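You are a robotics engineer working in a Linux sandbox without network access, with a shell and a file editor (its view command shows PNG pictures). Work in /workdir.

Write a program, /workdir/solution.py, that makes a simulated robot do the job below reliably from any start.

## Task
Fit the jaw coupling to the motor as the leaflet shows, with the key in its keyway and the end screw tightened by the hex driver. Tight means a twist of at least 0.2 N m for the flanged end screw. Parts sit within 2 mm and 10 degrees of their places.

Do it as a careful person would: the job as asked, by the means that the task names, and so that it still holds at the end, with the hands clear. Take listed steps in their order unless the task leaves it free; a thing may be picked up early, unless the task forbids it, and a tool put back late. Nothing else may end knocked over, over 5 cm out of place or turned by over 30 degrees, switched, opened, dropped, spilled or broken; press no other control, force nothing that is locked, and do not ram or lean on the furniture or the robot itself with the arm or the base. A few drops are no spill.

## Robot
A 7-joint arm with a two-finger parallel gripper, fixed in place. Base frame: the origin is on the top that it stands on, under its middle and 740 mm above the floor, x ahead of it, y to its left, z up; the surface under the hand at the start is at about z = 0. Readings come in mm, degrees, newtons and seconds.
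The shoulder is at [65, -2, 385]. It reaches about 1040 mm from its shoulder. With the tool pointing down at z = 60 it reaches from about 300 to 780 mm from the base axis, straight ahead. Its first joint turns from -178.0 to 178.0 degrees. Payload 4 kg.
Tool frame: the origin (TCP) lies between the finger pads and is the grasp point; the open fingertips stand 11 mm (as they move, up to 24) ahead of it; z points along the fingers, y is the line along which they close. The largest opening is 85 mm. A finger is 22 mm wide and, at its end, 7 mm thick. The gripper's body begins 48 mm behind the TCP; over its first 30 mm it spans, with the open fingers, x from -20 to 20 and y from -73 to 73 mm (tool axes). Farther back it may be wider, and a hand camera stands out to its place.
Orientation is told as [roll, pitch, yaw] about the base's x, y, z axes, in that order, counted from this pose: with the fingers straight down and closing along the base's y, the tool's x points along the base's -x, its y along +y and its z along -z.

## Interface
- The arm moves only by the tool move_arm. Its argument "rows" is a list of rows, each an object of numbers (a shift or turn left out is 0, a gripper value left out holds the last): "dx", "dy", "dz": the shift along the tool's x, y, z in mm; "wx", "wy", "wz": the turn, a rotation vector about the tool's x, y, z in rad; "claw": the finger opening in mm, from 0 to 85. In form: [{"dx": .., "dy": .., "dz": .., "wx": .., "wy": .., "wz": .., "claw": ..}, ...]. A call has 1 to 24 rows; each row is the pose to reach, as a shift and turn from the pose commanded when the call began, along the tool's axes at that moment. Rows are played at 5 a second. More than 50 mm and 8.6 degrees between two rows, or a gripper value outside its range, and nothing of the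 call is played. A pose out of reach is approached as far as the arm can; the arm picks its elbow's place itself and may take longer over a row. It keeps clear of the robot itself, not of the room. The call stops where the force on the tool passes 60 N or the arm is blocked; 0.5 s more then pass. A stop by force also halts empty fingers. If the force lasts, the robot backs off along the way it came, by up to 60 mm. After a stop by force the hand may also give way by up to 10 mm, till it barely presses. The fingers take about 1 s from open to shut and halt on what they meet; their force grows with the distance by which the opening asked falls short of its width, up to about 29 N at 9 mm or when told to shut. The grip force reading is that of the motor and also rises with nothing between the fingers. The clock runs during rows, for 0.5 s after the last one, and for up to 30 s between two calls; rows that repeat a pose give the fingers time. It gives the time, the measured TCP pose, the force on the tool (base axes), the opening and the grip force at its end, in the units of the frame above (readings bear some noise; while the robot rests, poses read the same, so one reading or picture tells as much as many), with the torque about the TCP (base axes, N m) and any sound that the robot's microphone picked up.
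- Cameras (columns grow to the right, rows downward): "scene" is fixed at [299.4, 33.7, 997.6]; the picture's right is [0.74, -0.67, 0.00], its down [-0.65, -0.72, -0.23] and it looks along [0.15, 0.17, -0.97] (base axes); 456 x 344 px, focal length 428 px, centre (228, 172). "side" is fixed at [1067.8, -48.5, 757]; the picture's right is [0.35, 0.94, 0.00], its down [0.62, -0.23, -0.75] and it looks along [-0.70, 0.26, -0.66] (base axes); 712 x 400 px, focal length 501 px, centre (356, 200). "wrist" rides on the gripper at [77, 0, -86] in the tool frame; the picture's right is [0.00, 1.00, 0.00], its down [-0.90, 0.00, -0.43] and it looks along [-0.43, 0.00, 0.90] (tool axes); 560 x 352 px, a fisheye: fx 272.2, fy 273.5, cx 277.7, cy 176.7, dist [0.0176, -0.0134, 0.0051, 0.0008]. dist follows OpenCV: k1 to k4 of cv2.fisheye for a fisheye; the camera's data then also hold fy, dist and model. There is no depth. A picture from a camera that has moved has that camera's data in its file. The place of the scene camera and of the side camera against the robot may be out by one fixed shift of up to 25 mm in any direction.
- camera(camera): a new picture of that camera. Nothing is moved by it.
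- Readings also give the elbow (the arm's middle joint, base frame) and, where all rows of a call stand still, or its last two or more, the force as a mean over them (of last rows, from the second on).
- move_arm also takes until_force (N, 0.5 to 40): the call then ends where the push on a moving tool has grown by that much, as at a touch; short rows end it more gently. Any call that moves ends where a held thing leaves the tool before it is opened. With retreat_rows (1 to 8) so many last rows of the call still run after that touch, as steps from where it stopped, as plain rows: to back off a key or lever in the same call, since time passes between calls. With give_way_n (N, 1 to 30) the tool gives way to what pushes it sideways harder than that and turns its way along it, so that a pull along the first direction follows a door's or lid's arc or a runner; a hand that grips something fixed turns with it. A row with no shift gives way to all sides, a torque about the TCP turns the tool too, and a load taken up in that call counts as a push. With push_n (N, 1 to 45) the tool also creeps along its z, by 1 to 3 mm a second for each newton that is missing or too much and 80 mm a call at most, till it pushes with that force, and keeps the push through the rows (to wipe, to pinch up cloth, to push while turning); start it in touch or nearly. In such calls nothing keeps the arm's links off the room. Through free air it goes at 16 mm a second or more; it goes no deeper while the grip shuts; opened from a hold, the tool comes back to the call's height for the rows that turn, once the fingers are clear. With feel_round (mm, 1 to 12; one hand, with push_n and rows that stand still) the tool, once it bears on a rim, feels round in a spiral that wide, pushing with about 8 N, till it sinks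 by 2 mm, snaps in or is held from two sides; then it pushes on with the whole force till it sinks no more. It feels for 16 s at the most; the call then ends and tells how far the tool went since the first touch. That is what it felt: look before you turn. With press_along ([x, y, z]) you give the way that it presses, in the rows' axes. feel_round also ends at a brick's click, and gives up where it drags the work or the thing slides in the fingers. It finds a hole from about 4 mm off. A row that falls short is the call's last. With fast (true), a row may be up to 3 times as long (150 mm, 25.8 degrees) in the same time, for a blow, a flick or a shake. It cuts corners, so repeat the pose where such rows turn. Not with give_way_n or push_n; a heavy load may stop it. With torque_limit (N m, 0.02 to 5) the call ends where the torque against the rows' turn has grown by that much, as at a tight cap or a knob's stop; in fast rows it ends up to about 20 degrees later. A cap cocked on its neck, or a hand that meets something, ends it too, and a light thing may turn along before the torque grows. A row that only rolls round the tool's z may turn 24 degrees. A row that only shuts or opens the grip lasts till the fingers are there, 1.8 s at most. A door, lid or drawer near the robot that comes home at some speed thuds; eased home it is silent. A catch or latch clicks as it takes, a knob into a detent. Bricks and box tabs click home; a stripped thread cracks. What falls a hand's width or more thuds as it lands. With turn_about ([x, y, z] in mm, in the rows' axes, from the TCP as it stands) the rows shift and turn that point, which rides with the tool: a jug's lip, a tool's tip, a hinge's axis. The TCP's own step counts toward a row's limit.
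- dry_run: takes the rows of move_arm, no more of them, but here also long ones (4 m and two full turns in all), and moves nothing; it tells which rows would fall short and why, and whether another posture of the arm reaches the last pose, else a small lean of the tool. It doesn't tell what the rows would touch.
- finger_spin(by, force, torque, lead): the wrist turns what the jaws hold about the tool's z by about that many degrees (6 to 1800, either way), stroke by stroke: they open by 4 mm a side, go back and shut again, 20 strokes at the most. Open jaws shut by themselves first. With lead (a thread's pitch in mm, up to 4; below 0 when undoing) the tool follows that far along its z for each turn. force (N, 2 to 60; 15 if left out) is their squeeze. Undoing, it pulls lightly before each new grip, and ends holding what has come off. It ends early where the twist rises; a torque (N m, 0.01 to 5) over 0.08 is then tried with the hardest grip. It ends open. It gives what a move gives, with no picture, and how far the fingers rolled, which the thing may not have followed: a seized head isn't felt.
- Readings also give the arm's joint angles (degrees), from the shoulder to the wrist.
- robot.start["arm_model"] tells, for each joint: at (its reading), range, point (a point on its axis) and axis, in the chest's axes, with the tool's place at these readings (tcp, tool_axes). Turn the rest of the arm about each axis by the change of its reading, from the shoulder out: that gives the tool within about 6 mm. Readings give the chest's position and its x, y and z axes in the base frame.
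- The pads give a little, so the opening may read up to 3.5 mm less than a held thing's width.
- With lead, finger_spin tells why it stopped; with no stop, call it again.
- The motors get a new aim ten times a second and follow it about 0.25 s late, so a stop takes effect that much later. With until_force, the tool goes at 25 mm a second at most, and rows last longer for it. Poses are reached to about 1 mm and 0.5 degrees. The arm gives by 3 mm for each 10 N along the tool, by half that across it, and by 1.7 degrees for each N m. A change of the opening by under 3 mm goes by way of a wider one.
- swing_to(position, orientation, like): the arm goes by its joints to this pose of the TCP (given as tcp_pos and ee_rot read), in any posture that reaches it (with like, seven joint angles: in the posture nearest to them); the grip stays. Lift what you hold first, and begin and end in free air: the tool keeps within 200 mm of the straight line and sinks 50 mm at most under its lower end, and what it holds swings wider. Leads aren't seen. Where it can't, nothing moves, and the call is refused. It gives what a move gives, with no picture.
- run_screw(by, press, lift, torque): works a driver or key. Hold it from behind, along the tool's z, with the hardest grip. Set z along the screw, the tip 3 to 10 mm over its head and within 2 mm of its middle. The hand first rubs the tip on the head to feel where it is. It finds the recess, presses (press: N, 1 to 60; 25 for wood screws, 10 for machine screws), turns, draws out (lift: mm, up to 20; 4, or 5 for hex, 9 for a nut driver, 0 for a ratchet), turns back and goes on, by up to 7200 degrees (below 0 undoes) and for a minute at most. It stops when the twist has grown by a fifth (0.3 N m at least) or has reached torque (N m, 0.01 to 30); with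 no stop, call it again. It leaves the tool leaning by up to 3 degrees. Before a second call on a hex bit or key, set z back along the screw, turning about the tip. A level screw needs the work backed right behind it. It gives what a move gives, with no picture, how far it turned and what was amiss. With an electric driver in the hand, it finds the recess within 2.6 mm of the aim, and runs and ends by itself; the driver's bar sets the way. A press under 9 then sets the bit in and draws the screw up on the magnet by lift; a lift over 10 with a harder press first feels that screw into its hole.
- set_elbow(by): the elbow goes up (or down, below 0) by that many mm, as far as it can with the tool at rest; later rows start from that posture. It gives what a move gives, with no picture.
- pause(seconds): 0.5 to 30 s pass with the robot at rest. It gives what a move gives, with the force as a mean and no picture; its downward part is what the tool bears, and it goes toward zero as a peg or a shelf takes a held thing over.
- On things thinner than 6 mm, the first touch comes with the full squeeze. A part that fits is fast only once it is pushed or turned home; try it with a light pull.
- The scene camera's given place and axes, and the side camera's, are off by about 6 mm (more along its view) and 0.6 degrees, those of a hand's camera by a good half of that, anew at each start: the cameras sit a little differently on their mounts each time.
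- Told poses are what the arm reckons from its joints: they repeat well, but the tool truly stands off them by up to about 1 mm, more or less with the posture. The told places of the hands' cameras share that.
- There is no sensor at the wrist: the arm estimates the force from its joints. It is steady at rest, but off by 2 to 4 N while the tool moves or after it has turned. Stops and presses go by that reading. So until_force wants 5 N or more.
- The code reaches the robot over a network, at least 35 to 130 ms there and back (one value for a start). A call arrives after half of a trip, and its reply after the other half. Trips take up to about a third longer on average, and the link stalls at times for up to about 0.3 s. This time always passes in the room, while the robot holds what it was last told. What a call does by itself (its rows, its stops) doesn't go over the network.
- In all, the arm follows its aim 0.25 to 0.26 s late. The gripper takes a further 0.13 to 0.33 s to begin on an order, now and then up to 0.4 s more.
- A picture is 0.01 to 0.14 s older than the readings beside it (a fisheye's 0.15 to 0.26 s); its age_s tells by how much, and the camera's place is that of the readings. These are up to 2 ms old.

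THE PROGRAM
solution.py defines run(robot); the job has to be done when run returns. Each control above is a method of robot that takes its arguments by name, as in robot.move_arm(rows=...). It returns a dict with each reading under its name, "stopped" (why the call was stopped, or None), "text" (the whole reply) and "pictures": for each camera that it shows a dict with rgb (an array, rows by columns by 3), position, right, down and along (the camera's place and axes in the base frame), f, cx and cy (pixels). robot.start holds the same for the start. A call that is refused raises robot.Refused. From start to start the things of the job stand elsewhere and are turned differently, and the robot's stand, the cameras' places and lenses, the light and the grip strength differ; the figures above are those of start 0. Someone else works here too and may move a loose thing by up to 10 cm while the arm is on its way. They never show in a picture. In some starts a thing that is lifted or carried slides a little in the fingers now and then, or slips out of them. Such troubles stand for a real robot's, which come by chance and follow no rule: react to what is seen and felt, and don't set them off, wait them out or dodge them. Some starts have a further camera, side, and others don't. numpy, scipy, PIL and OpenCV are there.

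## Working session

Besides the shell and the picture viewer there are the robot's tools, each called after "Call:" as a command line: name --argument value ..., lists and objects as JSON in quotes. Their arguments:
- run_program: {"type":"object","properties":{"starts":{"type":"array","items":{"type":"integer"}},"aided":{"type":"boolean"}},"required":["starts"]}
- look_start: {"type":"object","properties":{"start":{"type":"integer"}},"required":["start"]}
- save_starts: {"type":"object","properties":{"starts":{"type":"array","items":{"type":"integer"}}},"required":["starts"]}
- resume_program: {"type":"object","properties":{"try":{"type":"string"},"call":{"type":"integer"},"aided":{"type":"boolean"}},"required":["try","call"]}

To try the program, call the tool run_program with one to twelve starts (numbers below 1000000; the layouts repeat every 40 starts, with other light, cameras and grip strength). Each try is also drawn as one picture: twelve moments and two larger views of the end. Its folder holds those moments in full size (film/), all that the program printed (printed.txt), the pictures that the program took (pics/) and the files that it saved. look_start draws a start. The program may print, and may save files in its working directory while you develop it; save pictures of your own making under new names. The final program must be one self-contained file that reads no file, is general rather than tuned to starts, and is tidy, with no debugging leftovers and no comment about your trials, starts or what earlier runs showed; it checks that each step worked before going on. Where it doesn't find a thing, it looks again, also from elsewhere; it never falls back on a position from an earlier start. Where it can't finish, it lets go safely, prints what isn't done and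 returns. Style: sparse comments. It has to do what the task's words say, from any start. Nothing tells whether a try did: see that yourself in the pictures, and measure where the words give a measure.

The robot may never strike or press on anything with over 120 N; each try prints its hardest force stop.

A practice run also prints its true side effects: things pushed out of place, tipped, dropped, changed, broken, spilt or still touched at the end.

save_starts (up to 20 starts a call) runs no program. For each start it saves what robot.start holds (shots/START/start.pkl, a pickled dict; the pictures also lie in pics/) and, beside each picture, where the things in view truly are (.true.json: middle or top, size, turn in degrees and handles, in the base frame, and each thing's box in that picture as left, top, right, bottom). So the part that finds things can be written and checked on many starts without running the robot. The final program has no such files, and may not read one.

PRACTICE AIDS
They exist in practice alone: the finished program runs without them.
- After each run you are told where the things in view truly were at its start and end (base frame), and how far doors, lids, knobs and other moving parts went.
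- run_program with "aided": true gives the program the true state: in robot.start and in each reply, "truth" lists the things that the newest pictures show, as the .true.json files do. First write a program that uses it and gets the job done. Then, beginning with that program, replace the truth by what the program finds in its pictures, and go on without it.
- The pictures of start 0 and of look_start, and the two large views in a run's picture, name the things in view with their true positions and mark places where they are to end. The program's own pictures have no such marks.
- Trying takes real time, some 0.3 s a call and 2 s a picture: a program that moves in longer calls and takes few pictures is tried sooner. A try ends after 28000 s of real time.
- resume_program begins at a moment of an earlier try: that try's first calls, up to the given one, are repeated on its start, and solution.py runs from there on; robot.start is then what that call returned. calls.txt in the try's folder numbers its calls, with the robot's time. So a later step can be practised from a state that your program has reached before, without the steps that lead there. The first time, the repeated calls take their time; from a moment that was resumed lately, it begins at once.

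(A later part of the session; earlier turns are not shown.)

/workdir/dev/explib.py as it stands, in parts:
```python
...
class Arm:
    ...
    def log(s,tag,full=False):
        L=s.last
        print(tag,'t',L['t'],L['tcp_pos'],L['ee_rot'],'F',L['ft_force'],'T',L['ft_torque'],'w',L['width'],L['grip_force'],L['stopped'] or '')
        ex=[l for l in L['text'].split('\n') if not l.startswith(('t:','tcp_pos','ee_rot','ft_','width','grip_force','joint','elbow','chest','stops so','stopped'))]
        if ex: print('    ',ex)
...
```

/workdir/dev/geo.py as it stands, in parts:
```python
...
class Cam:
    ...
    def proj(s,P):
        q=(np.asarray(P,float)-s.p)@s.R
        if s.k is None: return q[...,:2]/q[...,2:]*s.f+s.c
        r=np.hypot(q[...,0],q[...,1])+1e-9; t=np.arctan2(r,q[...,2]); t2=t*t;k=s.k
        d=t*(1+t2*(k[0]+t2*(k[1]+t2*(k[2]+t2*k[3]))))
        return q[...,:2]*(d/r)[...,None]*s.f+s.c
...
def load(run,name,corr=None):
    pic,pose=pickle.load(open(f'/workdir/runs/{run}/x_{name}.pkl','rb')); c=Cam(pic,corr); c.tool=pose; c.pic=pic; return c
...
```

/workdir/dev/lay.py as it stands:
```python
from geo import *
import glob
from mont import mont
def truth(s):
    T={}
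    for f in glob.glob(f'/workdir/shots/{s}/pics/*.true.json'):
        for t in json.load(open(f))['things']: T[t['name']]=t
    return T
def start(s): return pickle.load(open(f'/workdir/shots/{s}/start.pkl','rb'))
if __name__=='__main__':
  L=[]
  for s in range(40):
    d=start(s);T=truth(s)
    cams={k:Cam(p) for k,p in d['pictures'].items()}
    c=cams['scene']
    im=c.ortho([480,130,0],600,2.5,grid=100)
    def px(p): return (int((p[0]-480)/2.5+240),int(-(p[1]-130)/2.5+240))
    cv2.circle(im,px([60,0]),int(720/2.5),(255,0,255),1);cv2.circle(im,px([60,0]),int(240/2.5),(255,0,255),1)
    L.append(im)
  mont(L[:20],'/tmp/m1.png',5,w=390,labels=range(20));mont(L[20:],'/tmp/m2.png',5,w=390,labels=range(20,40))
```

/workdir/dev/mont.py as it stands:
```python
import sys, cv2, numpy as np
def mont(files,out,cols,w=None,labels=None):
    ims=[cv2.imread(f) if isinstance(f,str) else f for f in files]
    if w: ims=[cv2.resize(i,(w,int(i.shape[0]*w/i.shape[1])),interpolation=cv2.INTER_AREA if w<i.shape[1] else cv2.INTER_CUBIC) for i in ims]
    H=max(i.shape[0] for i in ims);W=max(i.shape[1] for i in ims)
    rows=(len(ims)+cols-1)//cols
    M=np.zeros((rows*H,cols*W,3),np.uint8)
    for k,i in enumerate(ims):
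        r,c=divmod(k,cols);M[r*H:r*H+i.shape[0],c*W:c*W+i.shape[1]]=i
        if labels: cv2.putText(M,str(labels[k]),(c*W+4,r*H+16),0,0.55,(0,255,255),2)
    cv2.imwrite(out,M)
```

View /tmp/m1.png

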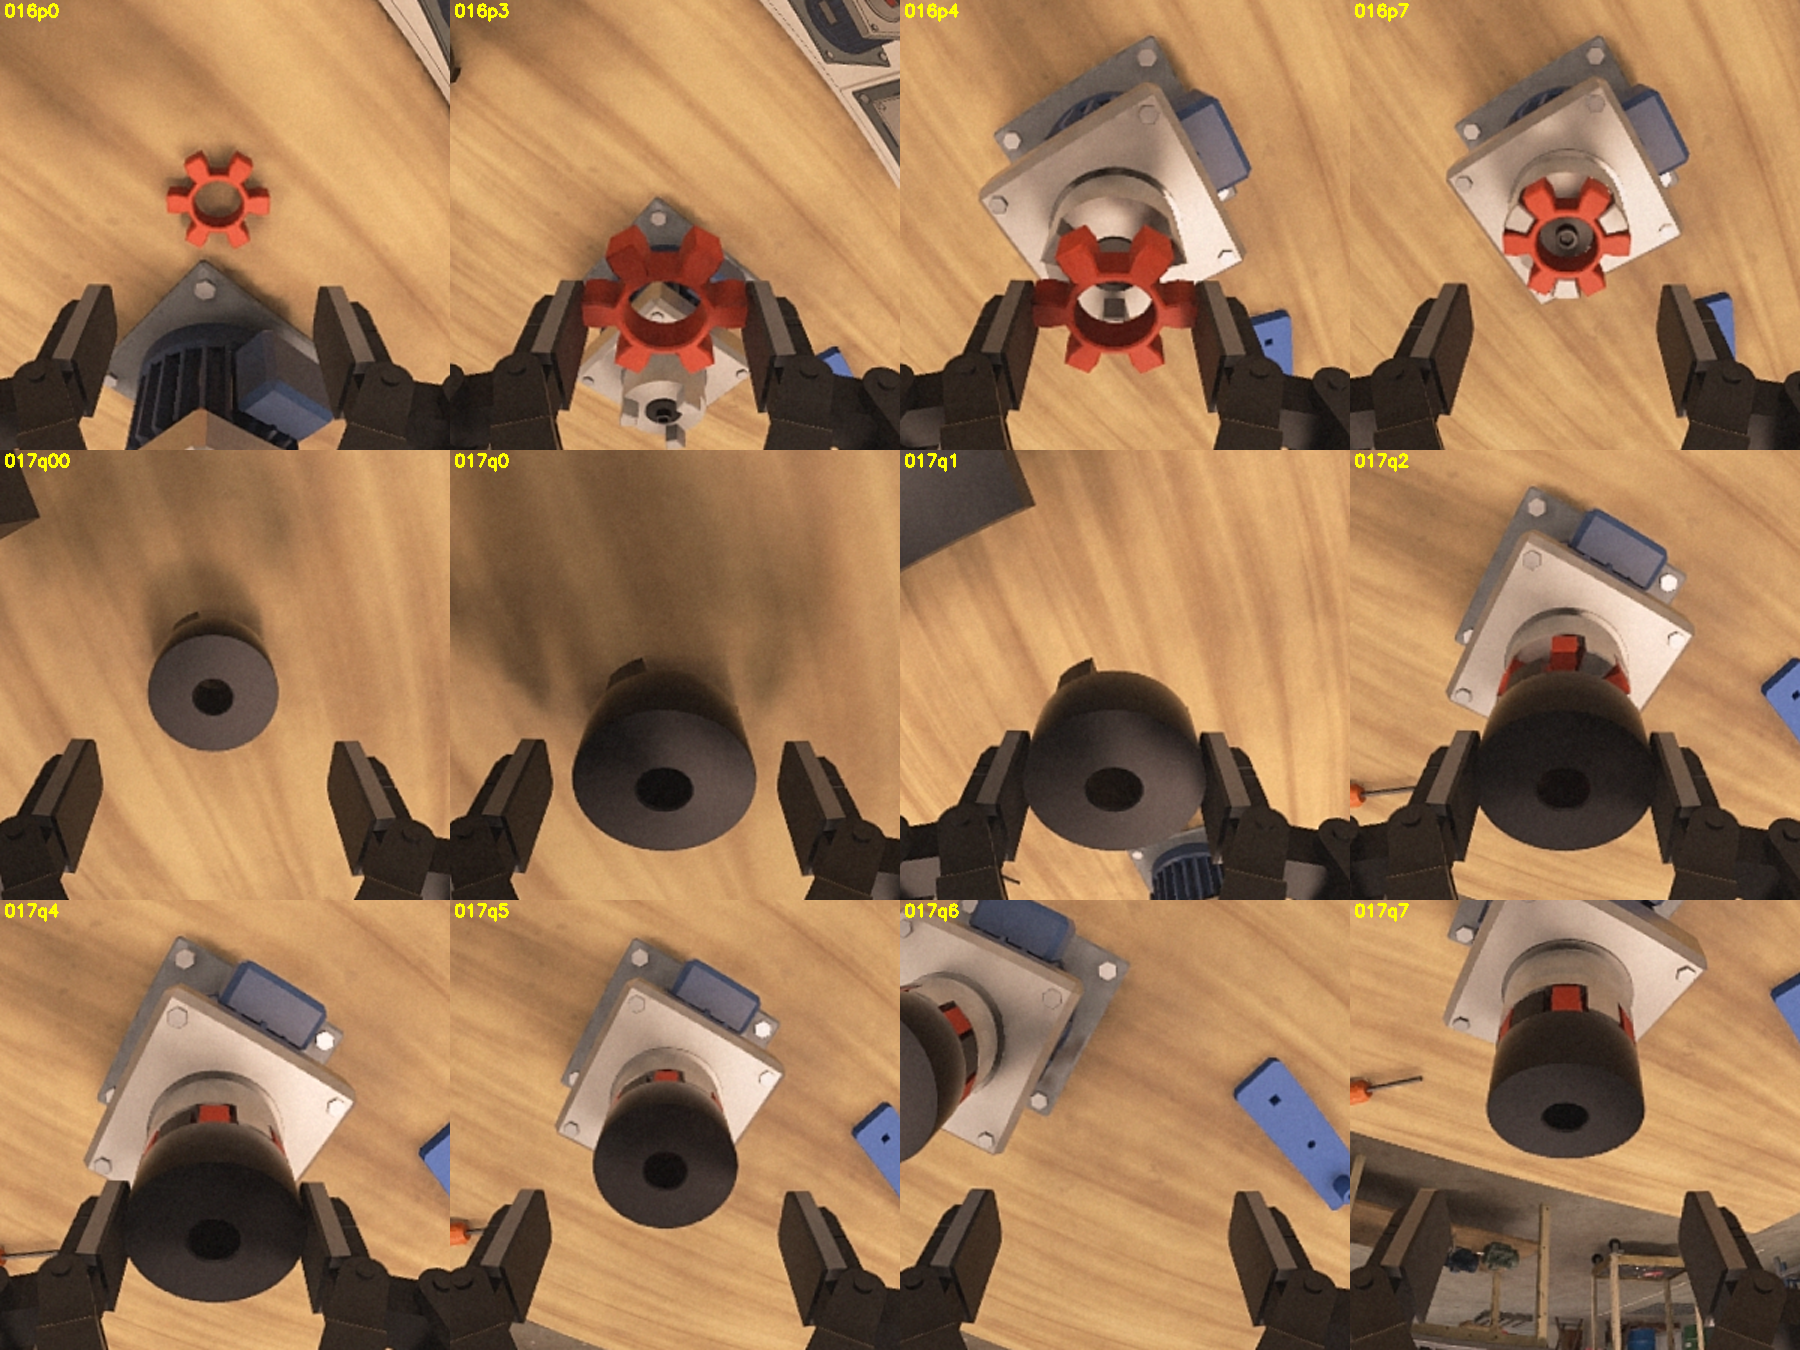

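```bash
cd /workdir/dev; python - <<'EOF'
from lay import *
import collections
Z=collections.defaultdict(set)
for s in range(40):
    for k,t in truth(s).items(): Z[k].add(tuple(t['size']))
print(dict(Z))
R0=np.diag([-1.,1,-1])
L=[]
for s in range(40):
    d=start(s); p=np.array(d['tcp_pos']); R=Rot.from_euler('xyz',d['ee_rot'],degrees=True).as_matrix()@R0
    c=Cam(d['pictures']['side']); v=(c.p-p)@R; uv=c.proj(p-R[:,2]*90)
    n=np.linalg.norm(v)
    if 60<uv[0]<650 and 80<uv[1]<340: L.append((s,int(n),(v/n).round(2)))
    print(s,p,np.hypot(p[0]-60,p[1]).round(),d['ee_rot'],end=' | ')
print(); print(L)
mont([f'../shots/{s}/pics/000_side.png' for s in (17,5,10,1,7,14)],'/tmp/m1.png',3,w=640,labels=(17,5,10,1,7,14))
EOF
```

```text
{'motor hub': {(55.0, 55.0, 39.0)}, 'shaft key': {(6.0, 6.0, 24.0)}, 'coupling spider': {(53.0, 51.0, 15.0)}, 'pump hub': {(55.0, 55.0, 39.0)}, 'flanged end screw': {(24.0, 24.0, 22.0)}, 'leaflet': {(420.0, 193.0, 265.0)}, 'hex driver': {(24.0, 24.0, 134.0)}, 'parts block': {(160.0, 45.0, 34.0)}, 'lid': {(66.0, 66.0, 46.0)}, 'penetrating oil can': {(66.0, 66.0, 162.0)}}
0 [229.9 391.4 357.3] 427.0 [0.0, 0.0, 0.0] | 1 [415.7 286.1 411.8] 456.0 [0.0, -0.1, 0.0] | 2 [423.1 -79.4 384.9] 372.0 [0.2, 0.0, -0.1] | 3 [ 473.3 -266.8  382.7] 492.0 [0.0, 0.0, 0.0] | 4 [-24.2 477.1 385.6] 484.0 [0.0, 0.0, 0.0] | 5 [527.3 136.6 400.8] 487.0 [0.0, 0.0, 0.0] | 6 [256.4 393.7 317.2] 440.0 [0.0, 0.0, 0.0] | 7 [543.   12.8 317.3] 483.0 [0.0, 0.0, 0.0] | 8 [ 489.4 -236.6  344.3] 490.0 [0.0, 0.0, 0.0] | 9 [485.4 244.  331.2] 490.0 [0.0, 0.0, 0.0] | 10 [441.7 337.  324. ] 509.0 [0.0, 0.0, 0.0] | 11 [542.9  14.4 367.3] 483.0 [0.0, 0.1, 0.0] | 12 [373.7 219.1 306.1] 383.0 [0.0, 0.0, -0.1] | 13 [ 532.7 -194.7  332.5] 511.0 [0.0, 0.0, 0.0] | 14 [511.7 182.7 350.8] 487.0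 [0.0, 0.0, 0.1] | 15 [359.3 367.7 358.4] 474.0 [0.0, 0.0, 0.1] | 16 [505.4 335.1 303. ] 557.0 [0.0, 0.0, 0.0] | 17 [417.2 343.5 319.6] 496.0 [0.0, 0.0, 0.0] | 18 [ 446.7 -110.3  403.2] 402.0 [0.0, -0.1, 0.0] | 19 [547.1  78.6 310.8] 493.0 [-0.1, 0.0, 0.0] | 20 [453.4  82.4 378.1] 402.0 [0.1, 0.0, 0.0] | 21 [427.8 168.7 378.8] 405.0 [0.1, 0.0, -0.1] | 22 [ 334.3 -374.4  409. ] 464.0 [0.0, 0.0, 0.0] | 23 [458.2 -39.2 407.2] 400.0 [0.0, -0.1, 0.0] | 24 [351.2 297.  353.9] 416.0 [0.1, 0.0, 0.0] | 25 [ 418.2 -191.2  392.3] 406.0 [0.0, 0.0, 0.0] | 26 [490.7 102.9 411.9] 443.0 [0.0, -0.1, -0.1] | 27 [506.9 -52.1 407.2] 450.0 [0.0, 0.0, 0.0] | 28 [497.7 -70.3 335.4] 443.0 [0.0, 0.0, 0.0] | 29 [513.4 194.1 343.7] 493.0 [0.1, 0.0, 0.0] | 30 [422.  342.3 325.5] 498.0 [0.1, 0.0, 0.0] | 31 [528.2 128.3 393.8] 485.0 [0.0, -0.1, 0.0] | 32 [ 444.  -118.4  386.2] 402.0 [0.0, 0.0, -0.1] | 33 [510.8 128.6 411.6] 469.0 [0.0, 0.0, 0.0] | 34 [ 449.5 -220.5  374.6] 448.0 [0.0, -0.1, -0.1] | 35 [537.7  76.4 324.7] 484.0 [0.0, 0.0, -0.1] | 36 [280.  365.2 335.7] 426.0 [0.1, 0.0, -0.1] | 37 [500.7  90.2 350.9] 450.0 [0.1, 0.0, 0.0] | 38 [364.8 349.5 392.8] 464.0 [0.0, 0.0, 0.1] | 39 [448.4 257.  386.8] 466.0 [0.0, 0.0, 0.0] | 
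[(2, 604, array([ 0.69,  0.02, -0.72])), (6, 661, array([-0.3 ,  0.76, -0.57])), (8, 519, array([-0.4 , -0.73, -0.55])), (9, 831, array([-0.7 , -0.11, -0.71])), (10, 1052, array([-0.08,  0.7 , -0.71])), (16, 1063, array([-0.49,  0.7 , -0.51])), (24, 697, array([-0.36,  0.61, -0.7 ])), (29, 1012, array([ 0.48,  0.41, -0.78])), (33, 1494, array([ 0.05,  0.85, -0.53]))]
```

View /tmp/m1.png

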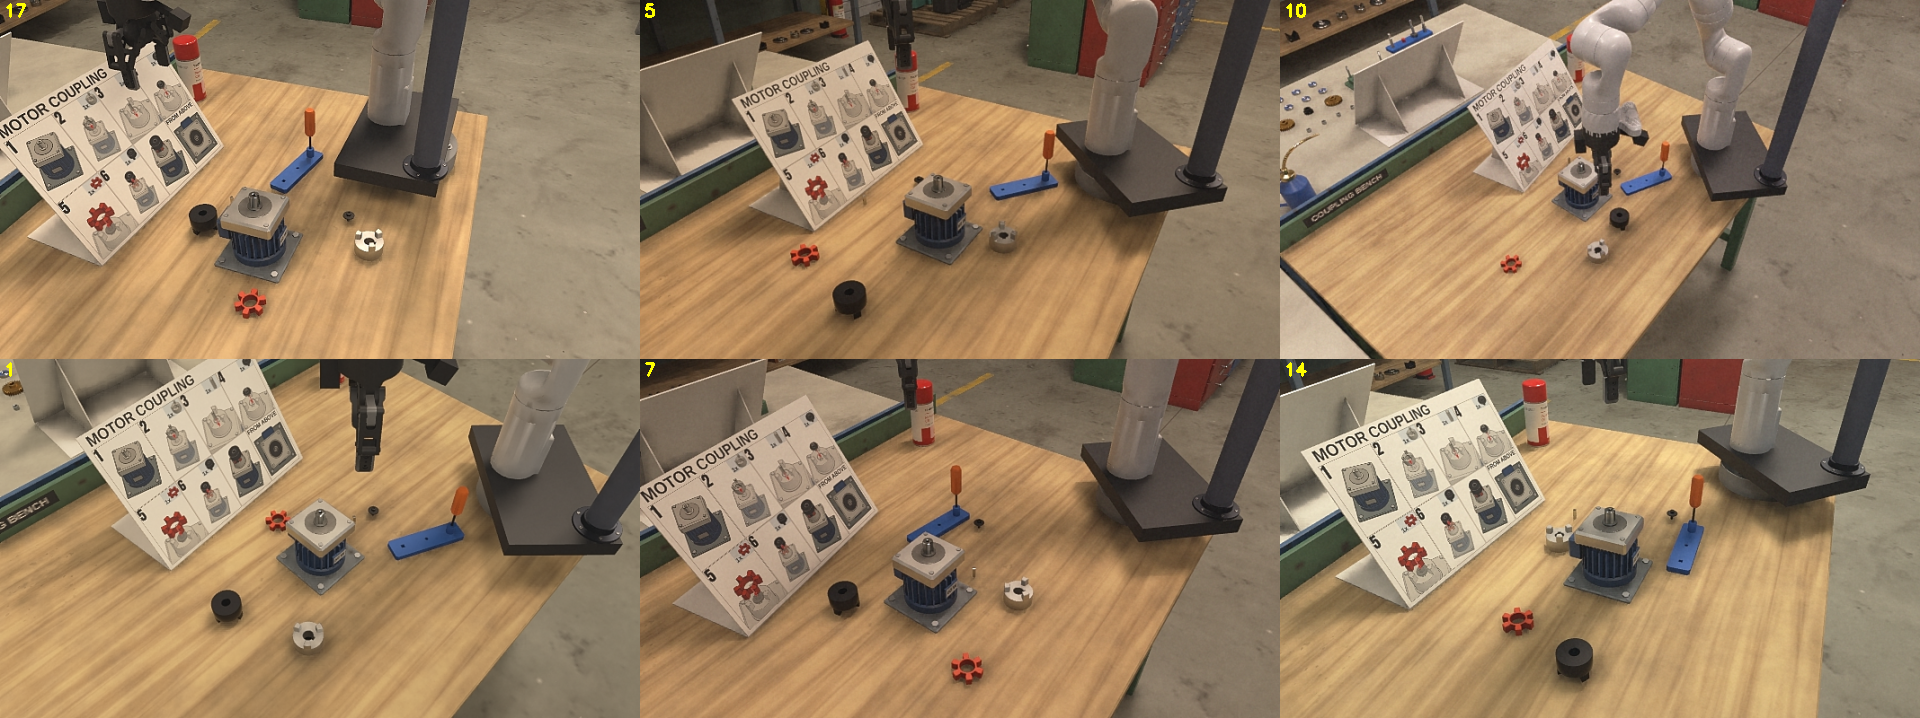

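```bash
cd /workdir/dev; cat > ov.py <<'EOF'
from lay import *
R0=np.diag([-1.,1,-1])
def box(x0,x1,y0,y1,z0,z1):
    P=np.array([[x,y,z] for x in(x0,x1) for y in(y0,y1) for z in(z0,z1)],float)
    return [(P[i],P[j]) for i in range(8) for j in range(i) if bin(i^j).count('1')==1]
def show(c,segs,centre,half,k):
    m=c.proj(centre)-half
    im=cv2.warpAffine(np.ascontiguousarray(c.img[...,::-1]),np.array([[k,0,-k*m[0]],[0,k,-k*m[1]]]),(int(2*half*k),int(2*half*k)),flags=cv2.INTER_CUBIC)
    im=(255*(im/255.)**0.6).astype(np.uint8)
    for a,b in segs:
        p,q=((c.proj([a,b])-m)*k).round().astype(int); cv2.line(im,tuple(map(int,p)),tuple(map(int,q)),(0,255,0),1)
    return im
L=[]
for s,cam in((6,'side'),(24,'side'),(8,'side'),(2,'side'),(7,'scene'),(1,'scene')):
    d=start(s); p=np.array(d['tcp_pos']); R=Rot.from_euler('xyz',d['ee_rot'],degrees=True).as_matrix()@R0
    c=Cam(d['pictures'][cam])
    S=box(-11,11,42.5,49.5,-26,11)+box(-11,11,-49.5,-42.5,-26,11)+box(-20,20,-73,73,-78,-48)+box(65,105,-18,18,-120,-78)+box(40,90,-48,48,-190,-145)
    L.append(show(c,[(p+R@a,p+R@b) for a,b in S],p-R[:,2]*90,120000/np.linalg.norm(c.p-p)*c.f[0]/700,480/(240000/np.linalg.norm(c.p-p)*c.f[0]/700)))
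for s,cam in((5,'side'),(10,'side'),(4,'scene'),(17,'side'),(10,'scene'),(1,'side')):
    c=Cam(start(s)['pictures'][cam])
    L.append(show(c,box(-100,110,-110,250,75,100)+box(-25,25,175,225,100,600),[0,50,100],130,480/260))
mont(L,'/tmp/m1.png',4)
EOF
python ov.py
```

```text
(no output)
```

View /tmp/m1.png

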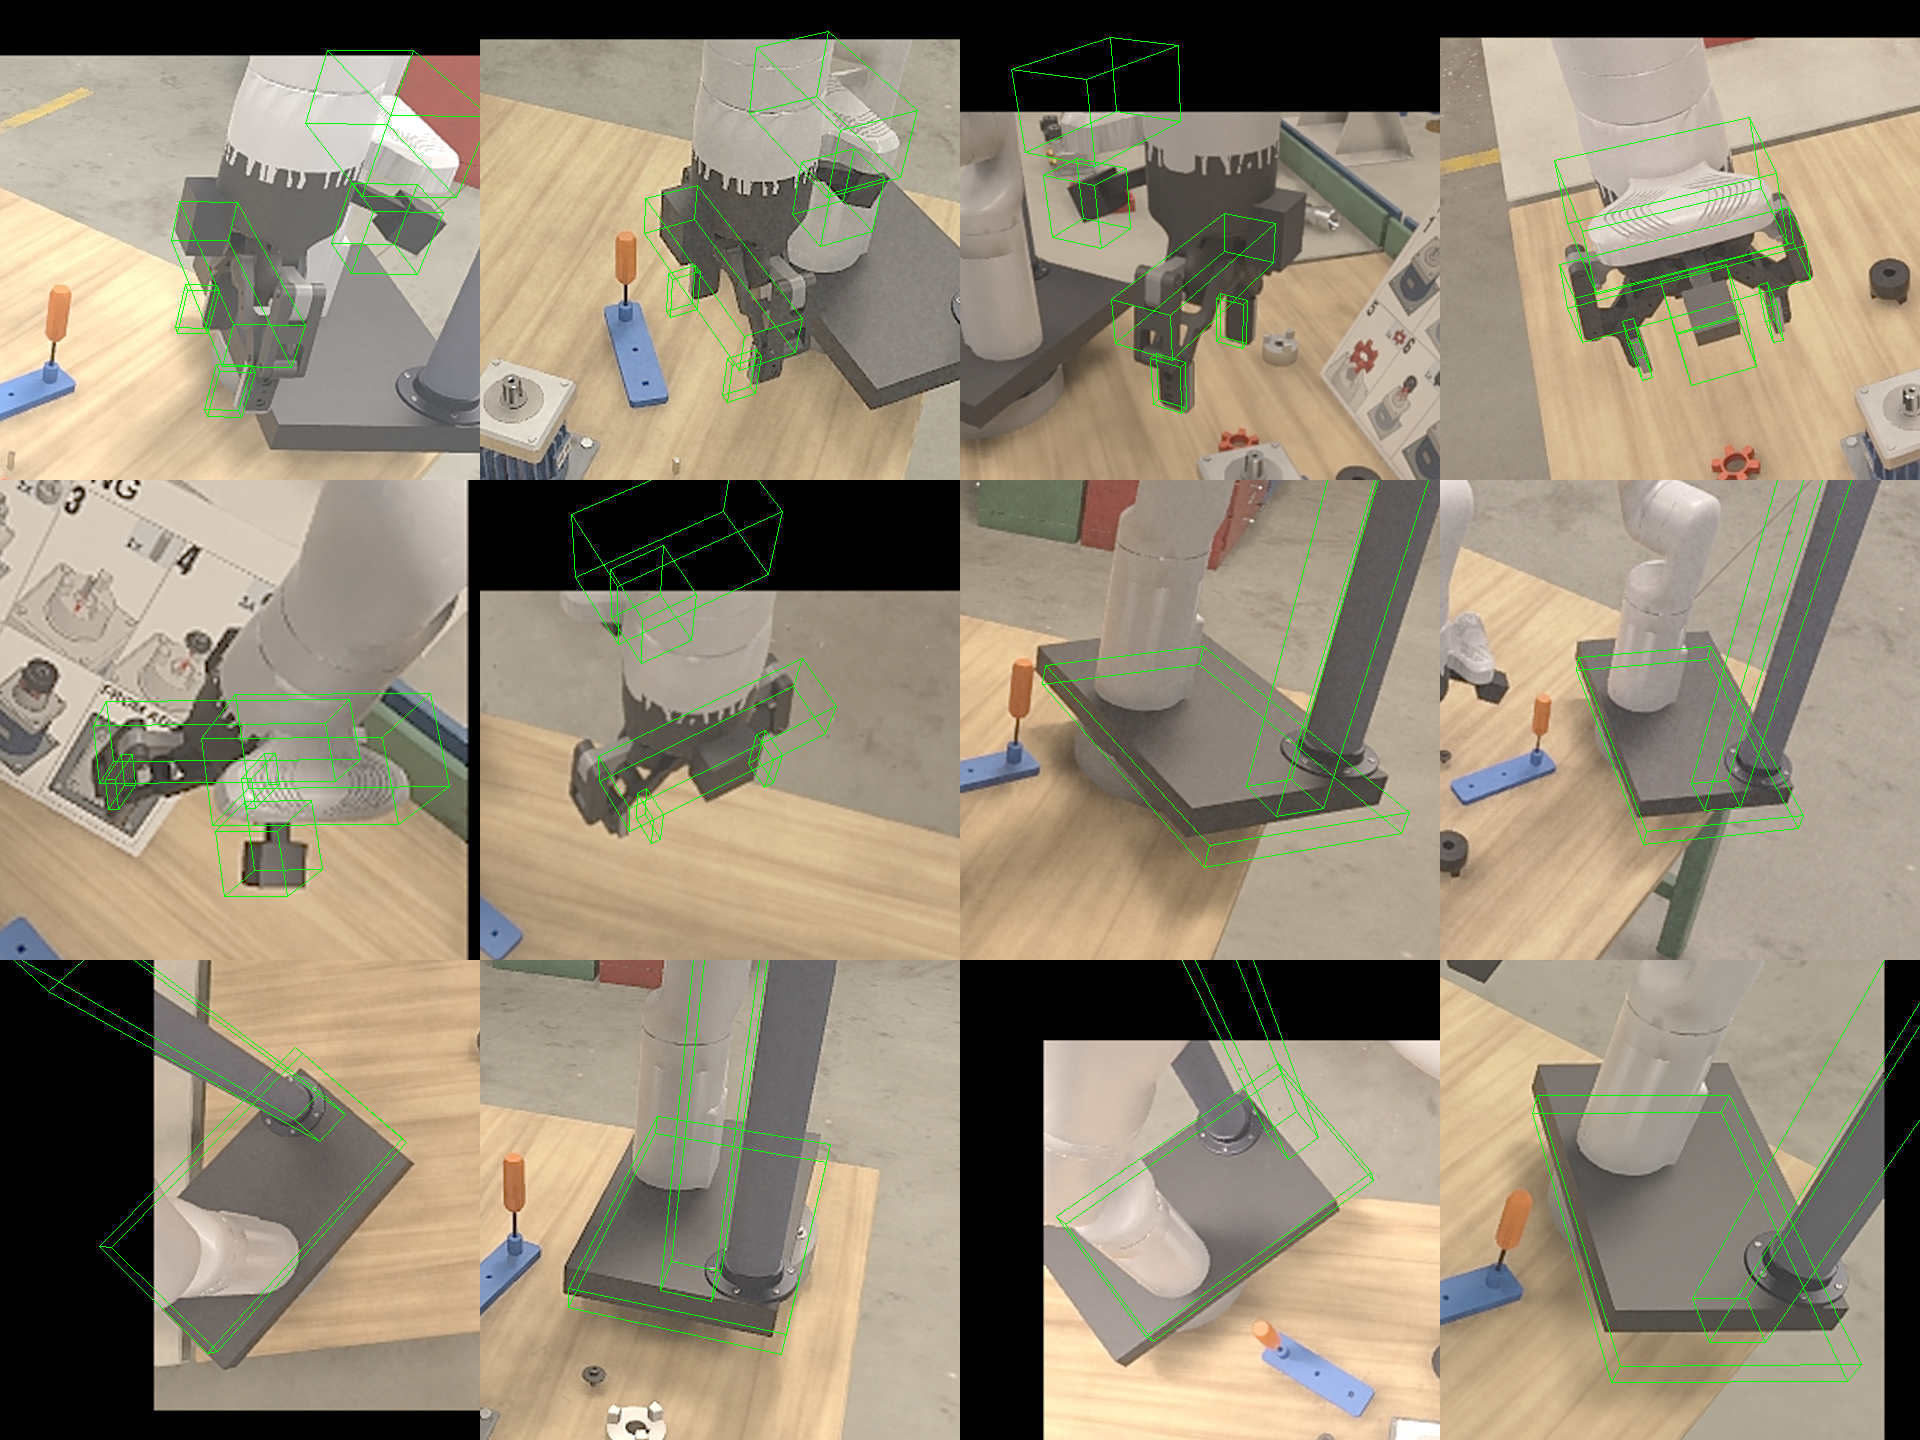

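```bash
cd /workdir/dev; cat > col.py <<'EOF'
from lay import *
def feat(img):
    L=np.log(cv2.GaussianBlur(img.astype(np.float32),(0,0),0.7)+6)
    return np.dstack([L[...,0]-L[...,1],L[...,1]-L[...,2],L[...,1]])
L=[]
for s in range(0,40,3):
  for cam in ('wrist',):
    F=feat(start(s)['pictures'][cam]['rgb']); f=F.reshape(-1,3); f=f[f[:,2]>3.5]
    H,_,_=np.histogram2d(f[:,1],f[:,0],bins=160,range=[[-0.8,1.0],[-0.6,1.2]])
    im=cv2.applyColorMap((np.log1p(H)/9*255).clip(0,255).astype(np.uint8),cv2.COLORMAP_JET)[::-1]
    im=cv2.resize(im,(352,352),interpolation=0); cv2.line(im,(117,0),(117,352),(255,255,255));cv2.line(im,(0,196),(352,196),(255,255,255))
    w=f[(f[:,1]>0.25)&(f[:,0]>0.05)]; print(s,np.median(w,0),w.std(0))
    L.append(np.hstack([start(s)['pictures'][cam]['rgb'][...,::-1],im]))
mont(L[:12],'/tmp/m1.png',3,w=640)
EOF
python col.py
```

```text
0 [0.28 0.39 5.06] [0.05 0.03 0.23]
3 [0.17 0.39 5.24] [0.1  0.04 0.23]
6 [0.14 0.3  5.2 ] [0.06 0.03 0.15]
9 [0.16 0.36 5.17] [0.05 0.04 0.22]
12 [0.28 0.41 5.19] [0.07 0.04 0.22]
15 [0.19 0.38 5.16] [0.04 0.04 0.24]
18 [0.18 0.36 5.27] [0.05 0.03 0.21]
21 [0.23 0.38 5.06] [0.06 0.03 0.18]
24 [0.17 0.39 5.21] [0.06 0.04 0.17]
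27 [0.24 0.4  5.22] [0.06 0.03 0.26]
30 [0.21 0.4  5.19] [0.05 0.03 0.23]
33 [0.13 0.37 5.42] [0.08 0.02 0.18]
36 [0.18 0.33 5.23] [0.07 0.04 0.2 ]
39 [0.19 0.36 5.23] [0.06 0.03 0.17]
```

View /tmp/m1.png

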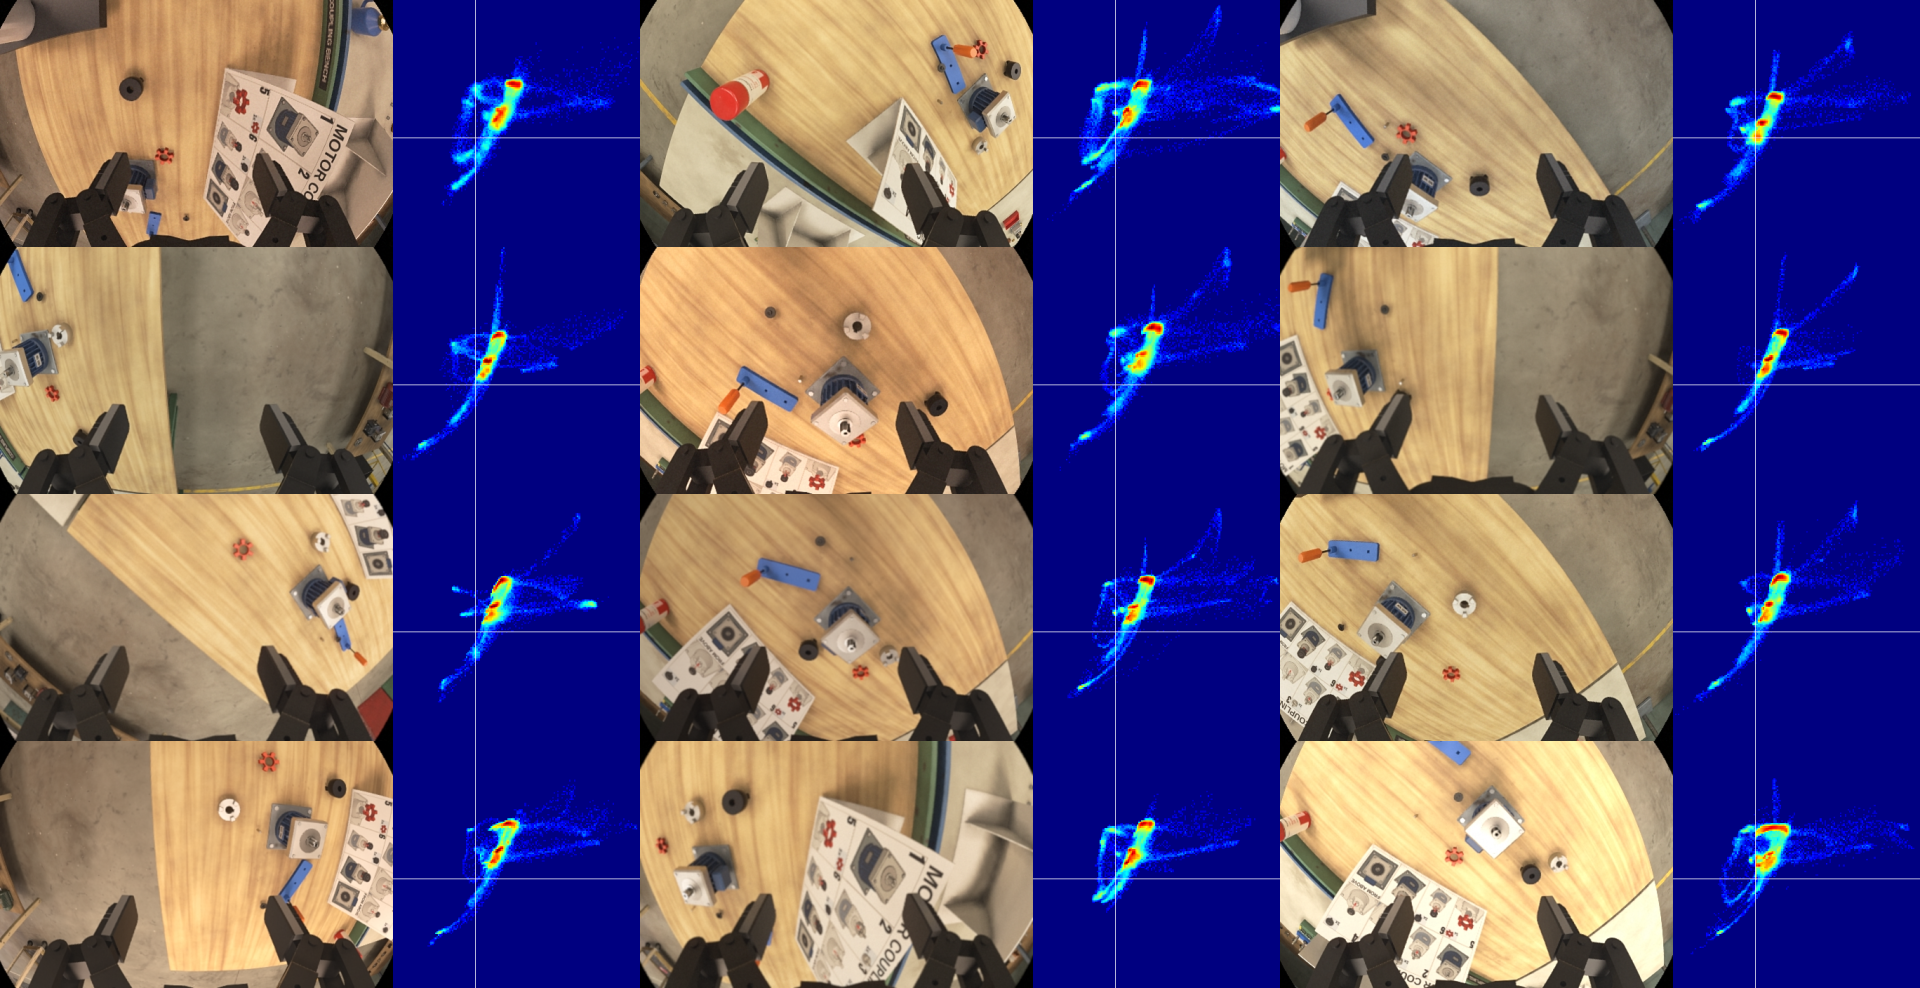

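```bash
mkdir -p /workdir/dev/src && cd /workdir/dev/src && cat > 0_head.py <<'EOF'
"""Fits a jaw coupling to a motor: hub, key, end screw, spider, pump hub. Units: mm, degrees, N."""
from functools import lru_cache
from itertools import product

import cv2
import numpy as np
from scipy.spatial.transform import Rotation

X, Y, Z = np.eye(3)
inv = np.linalg.inv
norm = np.linalg.norm


class Trouble(Exception):
    """A step did not work."""


# ---------------------------------------------------------------- geometry

def wrap(angle, period=360):
    return (angle + period / 2) % period - period / 2


def heading(v):
    return np.degrees(np.arctan2(v[1], v[0]))


def radial(angle):
    a = np.radians(angle)
    return np.stack([np.cos(a), np.sin(a), 0 * a], -1)


def shift(x=0.0, y=0.0, z=0.0):
    T = np.eye(4)
    T[:3, 3] = x, y, z
    return T


def turn(axis, angle):
    T = np.eye(4)
    T[:3, :3] = cv2.Rodrigues(np.asarray(axis, float) * np.radians(angle))[0]
    return T


def upright(x, y, z=0.0, yaw=0.0):
    return shift(x, y, z) @ turn(Z, yaw)


def apply(T, points):
    return np.asarray(points, float) @ T[:3, :3].T + T[:3, 3]


def angle_between(a, b):
    return np.degrees(np.arccos(np.clip(a @ b / (norm(a) * norm(b)), -1, 1)))


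def turned(A, B):
    return np.degrees(Rotation.from_matrix(A[:3, :3].T @ B[:3, :3]).magnitude())


def hand_frame(pose):
    """pose is x, y, z, yaw, tilt. The fingers close level; a positive tilt lowers the camera's side."""
    return upright(*pose[:4]) @ turn(Y, 180 - pose[4])


def hand_pose(T):
    yaw = heading(T[:3, 1]) - 90
    return np.r_[T[:3, 3], yaw, np.degrees(np.arctan2(T[:3, 2] @ radial(yaw), -T[2, 2]))]


def fingertip(width):
    """How far the fingertips stand ahead of the TCP."""
    return np.sqrt(57.15 ** 2 - (width / 2 - 5) ** 2) - 32.1

EOF
cat > 3_view.py <<'EOF'

# ---------------------------------------------------------------- pictures

class View:
    """One picture of the wrist camera, with the hand's pose and opening at that moment."""

    def __init__(self, picture, hand, width, mount):
        self.hand, self.width = hand, width
        axes = np.array([picture['right'], picture['down'], picture['along']], float).T
        u, _, vt = np.linalg.svd(axes)
        self.told = shift(*picture['position'])
        self.told[:3, :3] = u @ vt
        self.remount(mount)
        self.focal = np.array([picture['f'], picture.get('fy', picture['f'])])
        self.centre = np.array([picture['cx'], picture['cy']])
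        self.dist = picture.get('dist') if picture.get('model') == 'fisheye' else None
        rgb = np.asarray(picture['rgb'], np.float32)
        self.size = np.array(rgb.shape[1::-1])
        self.log = np.log(cv2.GaussianBlur(rgb, (0, 0), 0.7) + 12)
        self.colours = self._colours()

    def remount(self, mount):
        self.camera = self.told @ shift(*mount[:3]) @ turn(mount[3:], 1)
        self.eye = self.camera[:3, 3]

    def project(self, points):
        q = (np.asarray(points, float) - self.eye) @ self.camera[:3, :3]
        r = np.hypot(q[..., 0], q[..., 1]) + 1e-9
        t = np.arctan2(r, q[..., 2])
        if self.dist is None:
            d = np.tan(np.minimum(t, 1.5))
        else:
            d = t * np.polyval([*self.dist[::-1], 1], np.minimum(t, 1.3) ** 2)
        return q[..., :2] * (d / r)[..., None] * self.focal + self.centre

    def _colours(self):
        """How much each pixel looks like each colour, judged against the wood of the bench."""
        red, green, blue = np.moveaxis(self.log, 2, 0)
        warm, yellow = red - green, green - blue
        lit = (green > 4.3) & (warm > 0.05)
        count, bins = np.histogram(yellow[lit], 50, (0.2, 0.7))
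        count = np.convolve(count, [1, 2, 3, 2, 1], 'same')
        level = bins[np.flatnonzero(count >= 0.4 * count.max())[-1]] - 0.02
        wood = lit & (abs(yellow - level) < 0.05)
        if wood.sum() < 500:
            wood, level = lit, 0.36
        yellow = yellow - level
        warm, light = warm - np.median(warm[wood]), green - np.median(green[wood])

        def ramp(v, low, high):
            return np.clip((v - low) / (high - low), 0, 1).astype(np.float32)

        hot = ramp(warm, 0.18, 0.32)
        cold = ramp(-yellow, 0.42, 0.56)
        pale = ramp(-yellow, 0.07, 0.17)
        dark = ramp(-light, 0.55, 0.85) * (1 - hot) * (1 - cold)
        return {'red': hot * ramp(warm * 0.3 - yellow, 0.0, 0.15), 'orange': hot * ramp(yellow, 0.0, 0.15), 'blue': cold,
                'dark': dark, 'grey': pale * (1 - hot) * (1 - cold),
                'wood': (1 - pale) * (1 - hot) * ramp(light, -1.1, -0.8)}

    def shows(self, uv):
        """Whether these pixels lie in the picture and beside the gripper."""
        inside = ((uv > 3) & (uv < self.size - 4)).all(-1) & (norm((uv - self.centre) / self.focal, axis=-1) < 1.0)
        return inside

    @staticmethod
    def sample(image, uv):
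        flat = uv.reshape(-1, 2).astype(np.float32)
        grid = np.resize(flat, (len(flat) // 1000 + 1, 1000, 2))
        out = cv2.remap(image, grid, None, cv2.INTER_LINEAR, borderMode=cv2.BORDER_REPLICATE)
        return out.reshape(-1, *image.shape[2:])[:len(flat)].reshape(*uv.shape[:-1], *image.shape[2:])

EOF
cat > 5_arm.py <<'EOF'

# ---------------------------------------------------------------- the arm

SHOULDER = np.array([60.0, 0.0, 385.0])
UPPER_ARM, FOREARM, HAND_LENGTH = 420.8, 314.3, 309.5
CAMERA = np.array([77.0, 0.0, -86.0])


def posture(pose):
    """Elbow, wrist and the joint angles 1, 2, 4, 5, 6, 7 with the elbow up; None out of reach."""
    T = hand_frame(pose)
    wrist = T[:3, 3] - HAND_LENGTH * T[:3, 2]
    span = wrist - SHOULDER
    reach = norm(span)
    if not 255 < reach < 722:
        return None
    j1 = heading(span)
    out, across = radial(j1), radial(j1 + 90)
    rise = np.degrees(np.arccos((UPPER_ARM ** 2 + reach ** 2 - FOREARM ** 2) / (2 * UPPER_ARM * reach)))
    j2 = angle_between(span, Z) - rise
    elbow = SHOULDER + UPPER_ARM * (out * np.sin(np.radians(j2)) + Z * np.cos(np.radians(j2)))
    fore = (wrist - elbow) / FOREARM
    hinge = np.cross(fore, T[:3, 2]) + 1e-3 * across
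    side = np.sign(hinge @ across) or 1
    hinge *= side / norm(hinge)
    j5 = np.degrees(np.arctan2(np.cross(across, hinge) @ fore, across @ hinge))
    j7 = np.degrees(np.arctan2(np.cross(hinge, T[:3, 1]) @ T[:3, 2], -hinge @ T[:3, 1]))
    joints = j1, j2, angle_between(elbow - SHOULDER, fore), j5, side * angle_between(fore, T[:3, 2]), j7
    return elbow, wrist, np.array(joints)


def to_polar(pose):
    """Radius and bearing from the shoulder, height, yaw against the bearing, tilt."""
    bearing = heading(pose[:2] - SHOULDER[:2])
    return np.array([norm(pose[:2] - SHOULDER[:2]), bearing, pose[2], wrap(pose[3] - bearing - 180), pose[4]])


def from_polar(p):
    return np.r_[(SHOULDER + p[0] * radial(p[1]))[:2], p[2], p[1] + p[3] + 180, p[4]]


def arc(a, b):
    """Poses from a to b round the shoulder, never turning the wrist through its end stop."""
    p, q = to_polar(a), to_polar(b)
    d = q - p
    length = norm([d[0], np.radians(d[1]) * max(p[0], q[0]), d[2]])
    n = int(max(length / 44, np.hypot(d[1] + d[3], d[4]) / 7.8)) + 1
    return [from_polar(p + d * i / n) for i in range(1, n + 1)]


def line(a, b, step=44):
    d = np.asarray(b, float) - a
    d[3] = wrap(d[3])
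    n = int(max(norm(d[:3]) / step, norm(d[3:]) / 7.8)) + 1
    return [a + d * i / n for i in range(1, n + 1)]


def as_row(T):
    values = np.r_[T[:3, 3], Rotation.from_matrix(T[:3, :3]).as_rotvec()]
    return dict(zip(('dx', 'dy', 'dz', 'wx', 'wy', 'wz'), map(float, values)))


class Arm:
    def __init__(self, robot):
        self.robot = robot
        self.mount = np.zeros(6)
        self.note(robot.start)

    def note(self, reply):
        self.T = shift(*reply['tcp_pos'])
        self.T[:3, :3] = Rotation.from_euler('xyz', reply['ee_rot'], degrees=True).as_matrix() @ np.diag([-1, 1, -1])
        self.pose = hand_pose(self.T)
        self.width, self.joints = reply['width'], np.array(reply['joint angles'])
        self.force, self.twist = np.array(reply['ft_force']), float(self.T[:3, 2] @ reply['ft_torque'])
        self.stopped = reply.get('stopped')

    def play(self, poses, claw=None, **options):
        """Runs through the poses; False if the arm was stopped or fell short."""
        for i in range(0, len(poses), 24):
            frames = [hand_frame(p) for p in poses[i:i + 24]]
            rows = [as_row(inv(self.T) @ T) for T in frames]
            if claw is not None:
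                rows = [dict(row, claw=float(claw)) for row in rows]
            self.note(self.robot.move_arm(rows=rows, **options))
            if self.stopped or norm(self.T[:3, 3] - frames[-1][:3, 3]) > 15 or turned(self.T, frames[-1]) > 4:
                return False
        return True

    def claw(self, width):
        self.note(self.robot.move_arm(rows=[{'claw': float(width)}]))

    def rest(self):
        self.note(self.robot.pause(seconds=0.5))

    def look(self):
        self.rest()
        return View(self.robot.camera(camera='wrist')['pictures']['wrist'], self.T, self.width, self.mount)


def vantage(point, distance, yaw, tilt):
    """The hand pose that shows the point at that distance in the clear part of the picture."""
    aim = CAMERA + distance * np.array([-np.sin(np.radians(13)), 0, np.cos(np.radians(13))])
    return np.r_[point - hand_frame([0, 0, 0, yaw, tilt])[:3, :3] @ aim, yaw, tilt]

EOF
cd /workdir/dev; cat > t1.py <<'EOF'
exec(''.join(open(f'src/{f}').read() for f in ('0_head.py','3_view.py','5_arm.py')))
import pickle
from mont import mont
np.set_printoptions(precision=1,suppress=True,linewidth=160)
for pose,j in (([229.9,391.4,357.3,0,0],[62.3,18.9,-5.5,92.9,1.9,68.3,111.7]),([552.4,210,270.4,-179.4,24.1],[18.7,55.6,0.4,47.2,-7.9,100.1,-17.7]),([548.7,207.4,268.2,60.2,24.4],[25.7,28.6,18.7,103.4,-43.9,41.2,-98.4])):
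    print(posture(np.array(pose))[2],j,hand_pose(hand_frame(pose)))
L=[]
for s in (0,12,21,33,9,30):
    d=pickle.load(open(f'../shots/{s}/start.pkl','rb'));v=View(d['pictures']['wrist'],np.eye(4),85,np.zeros(6));c=v.colours
    im=c['wood'][...,None]*[0,70,0]+c['red'][...,None]*[0,0,255]+c['orange'][...,None]*[0,200,255]+c['blue'][...,None]*[255,0,0]+(c['grey']*(1-c['dark']))[...,None]*[255,255,255]+c['dark'][...,None]*[120,0,120]
    L.append(im.clip(0,255).astype(np.uint8))
mont(L,'/tmp/m1.png',3)
EOF
python t1.py
```

```text
[ 66.5  18.7  93.1  -0.   68.2 113.5] [62.3, 18.9, -5.5, 92.9, 1.9, 68.3, 111.7] [229.9 391.4 357.3   0.    0. ]
[ 18.9  55.6  47.2   7.5 100.1 -18.1] [18.7, 55.6, 0.4, 47.2, -7.9, 100.1, -17.7] [ 552.4  210.   270.4 -179.4   24.1]
[  12.8   28.2  102.8   31.    36.1 -109.3] [25.7, 28.6, 18.7, 103.4, -43.9, 41.2, -98.4] [548.7 207.4 268.2  60.2  24.4]
```

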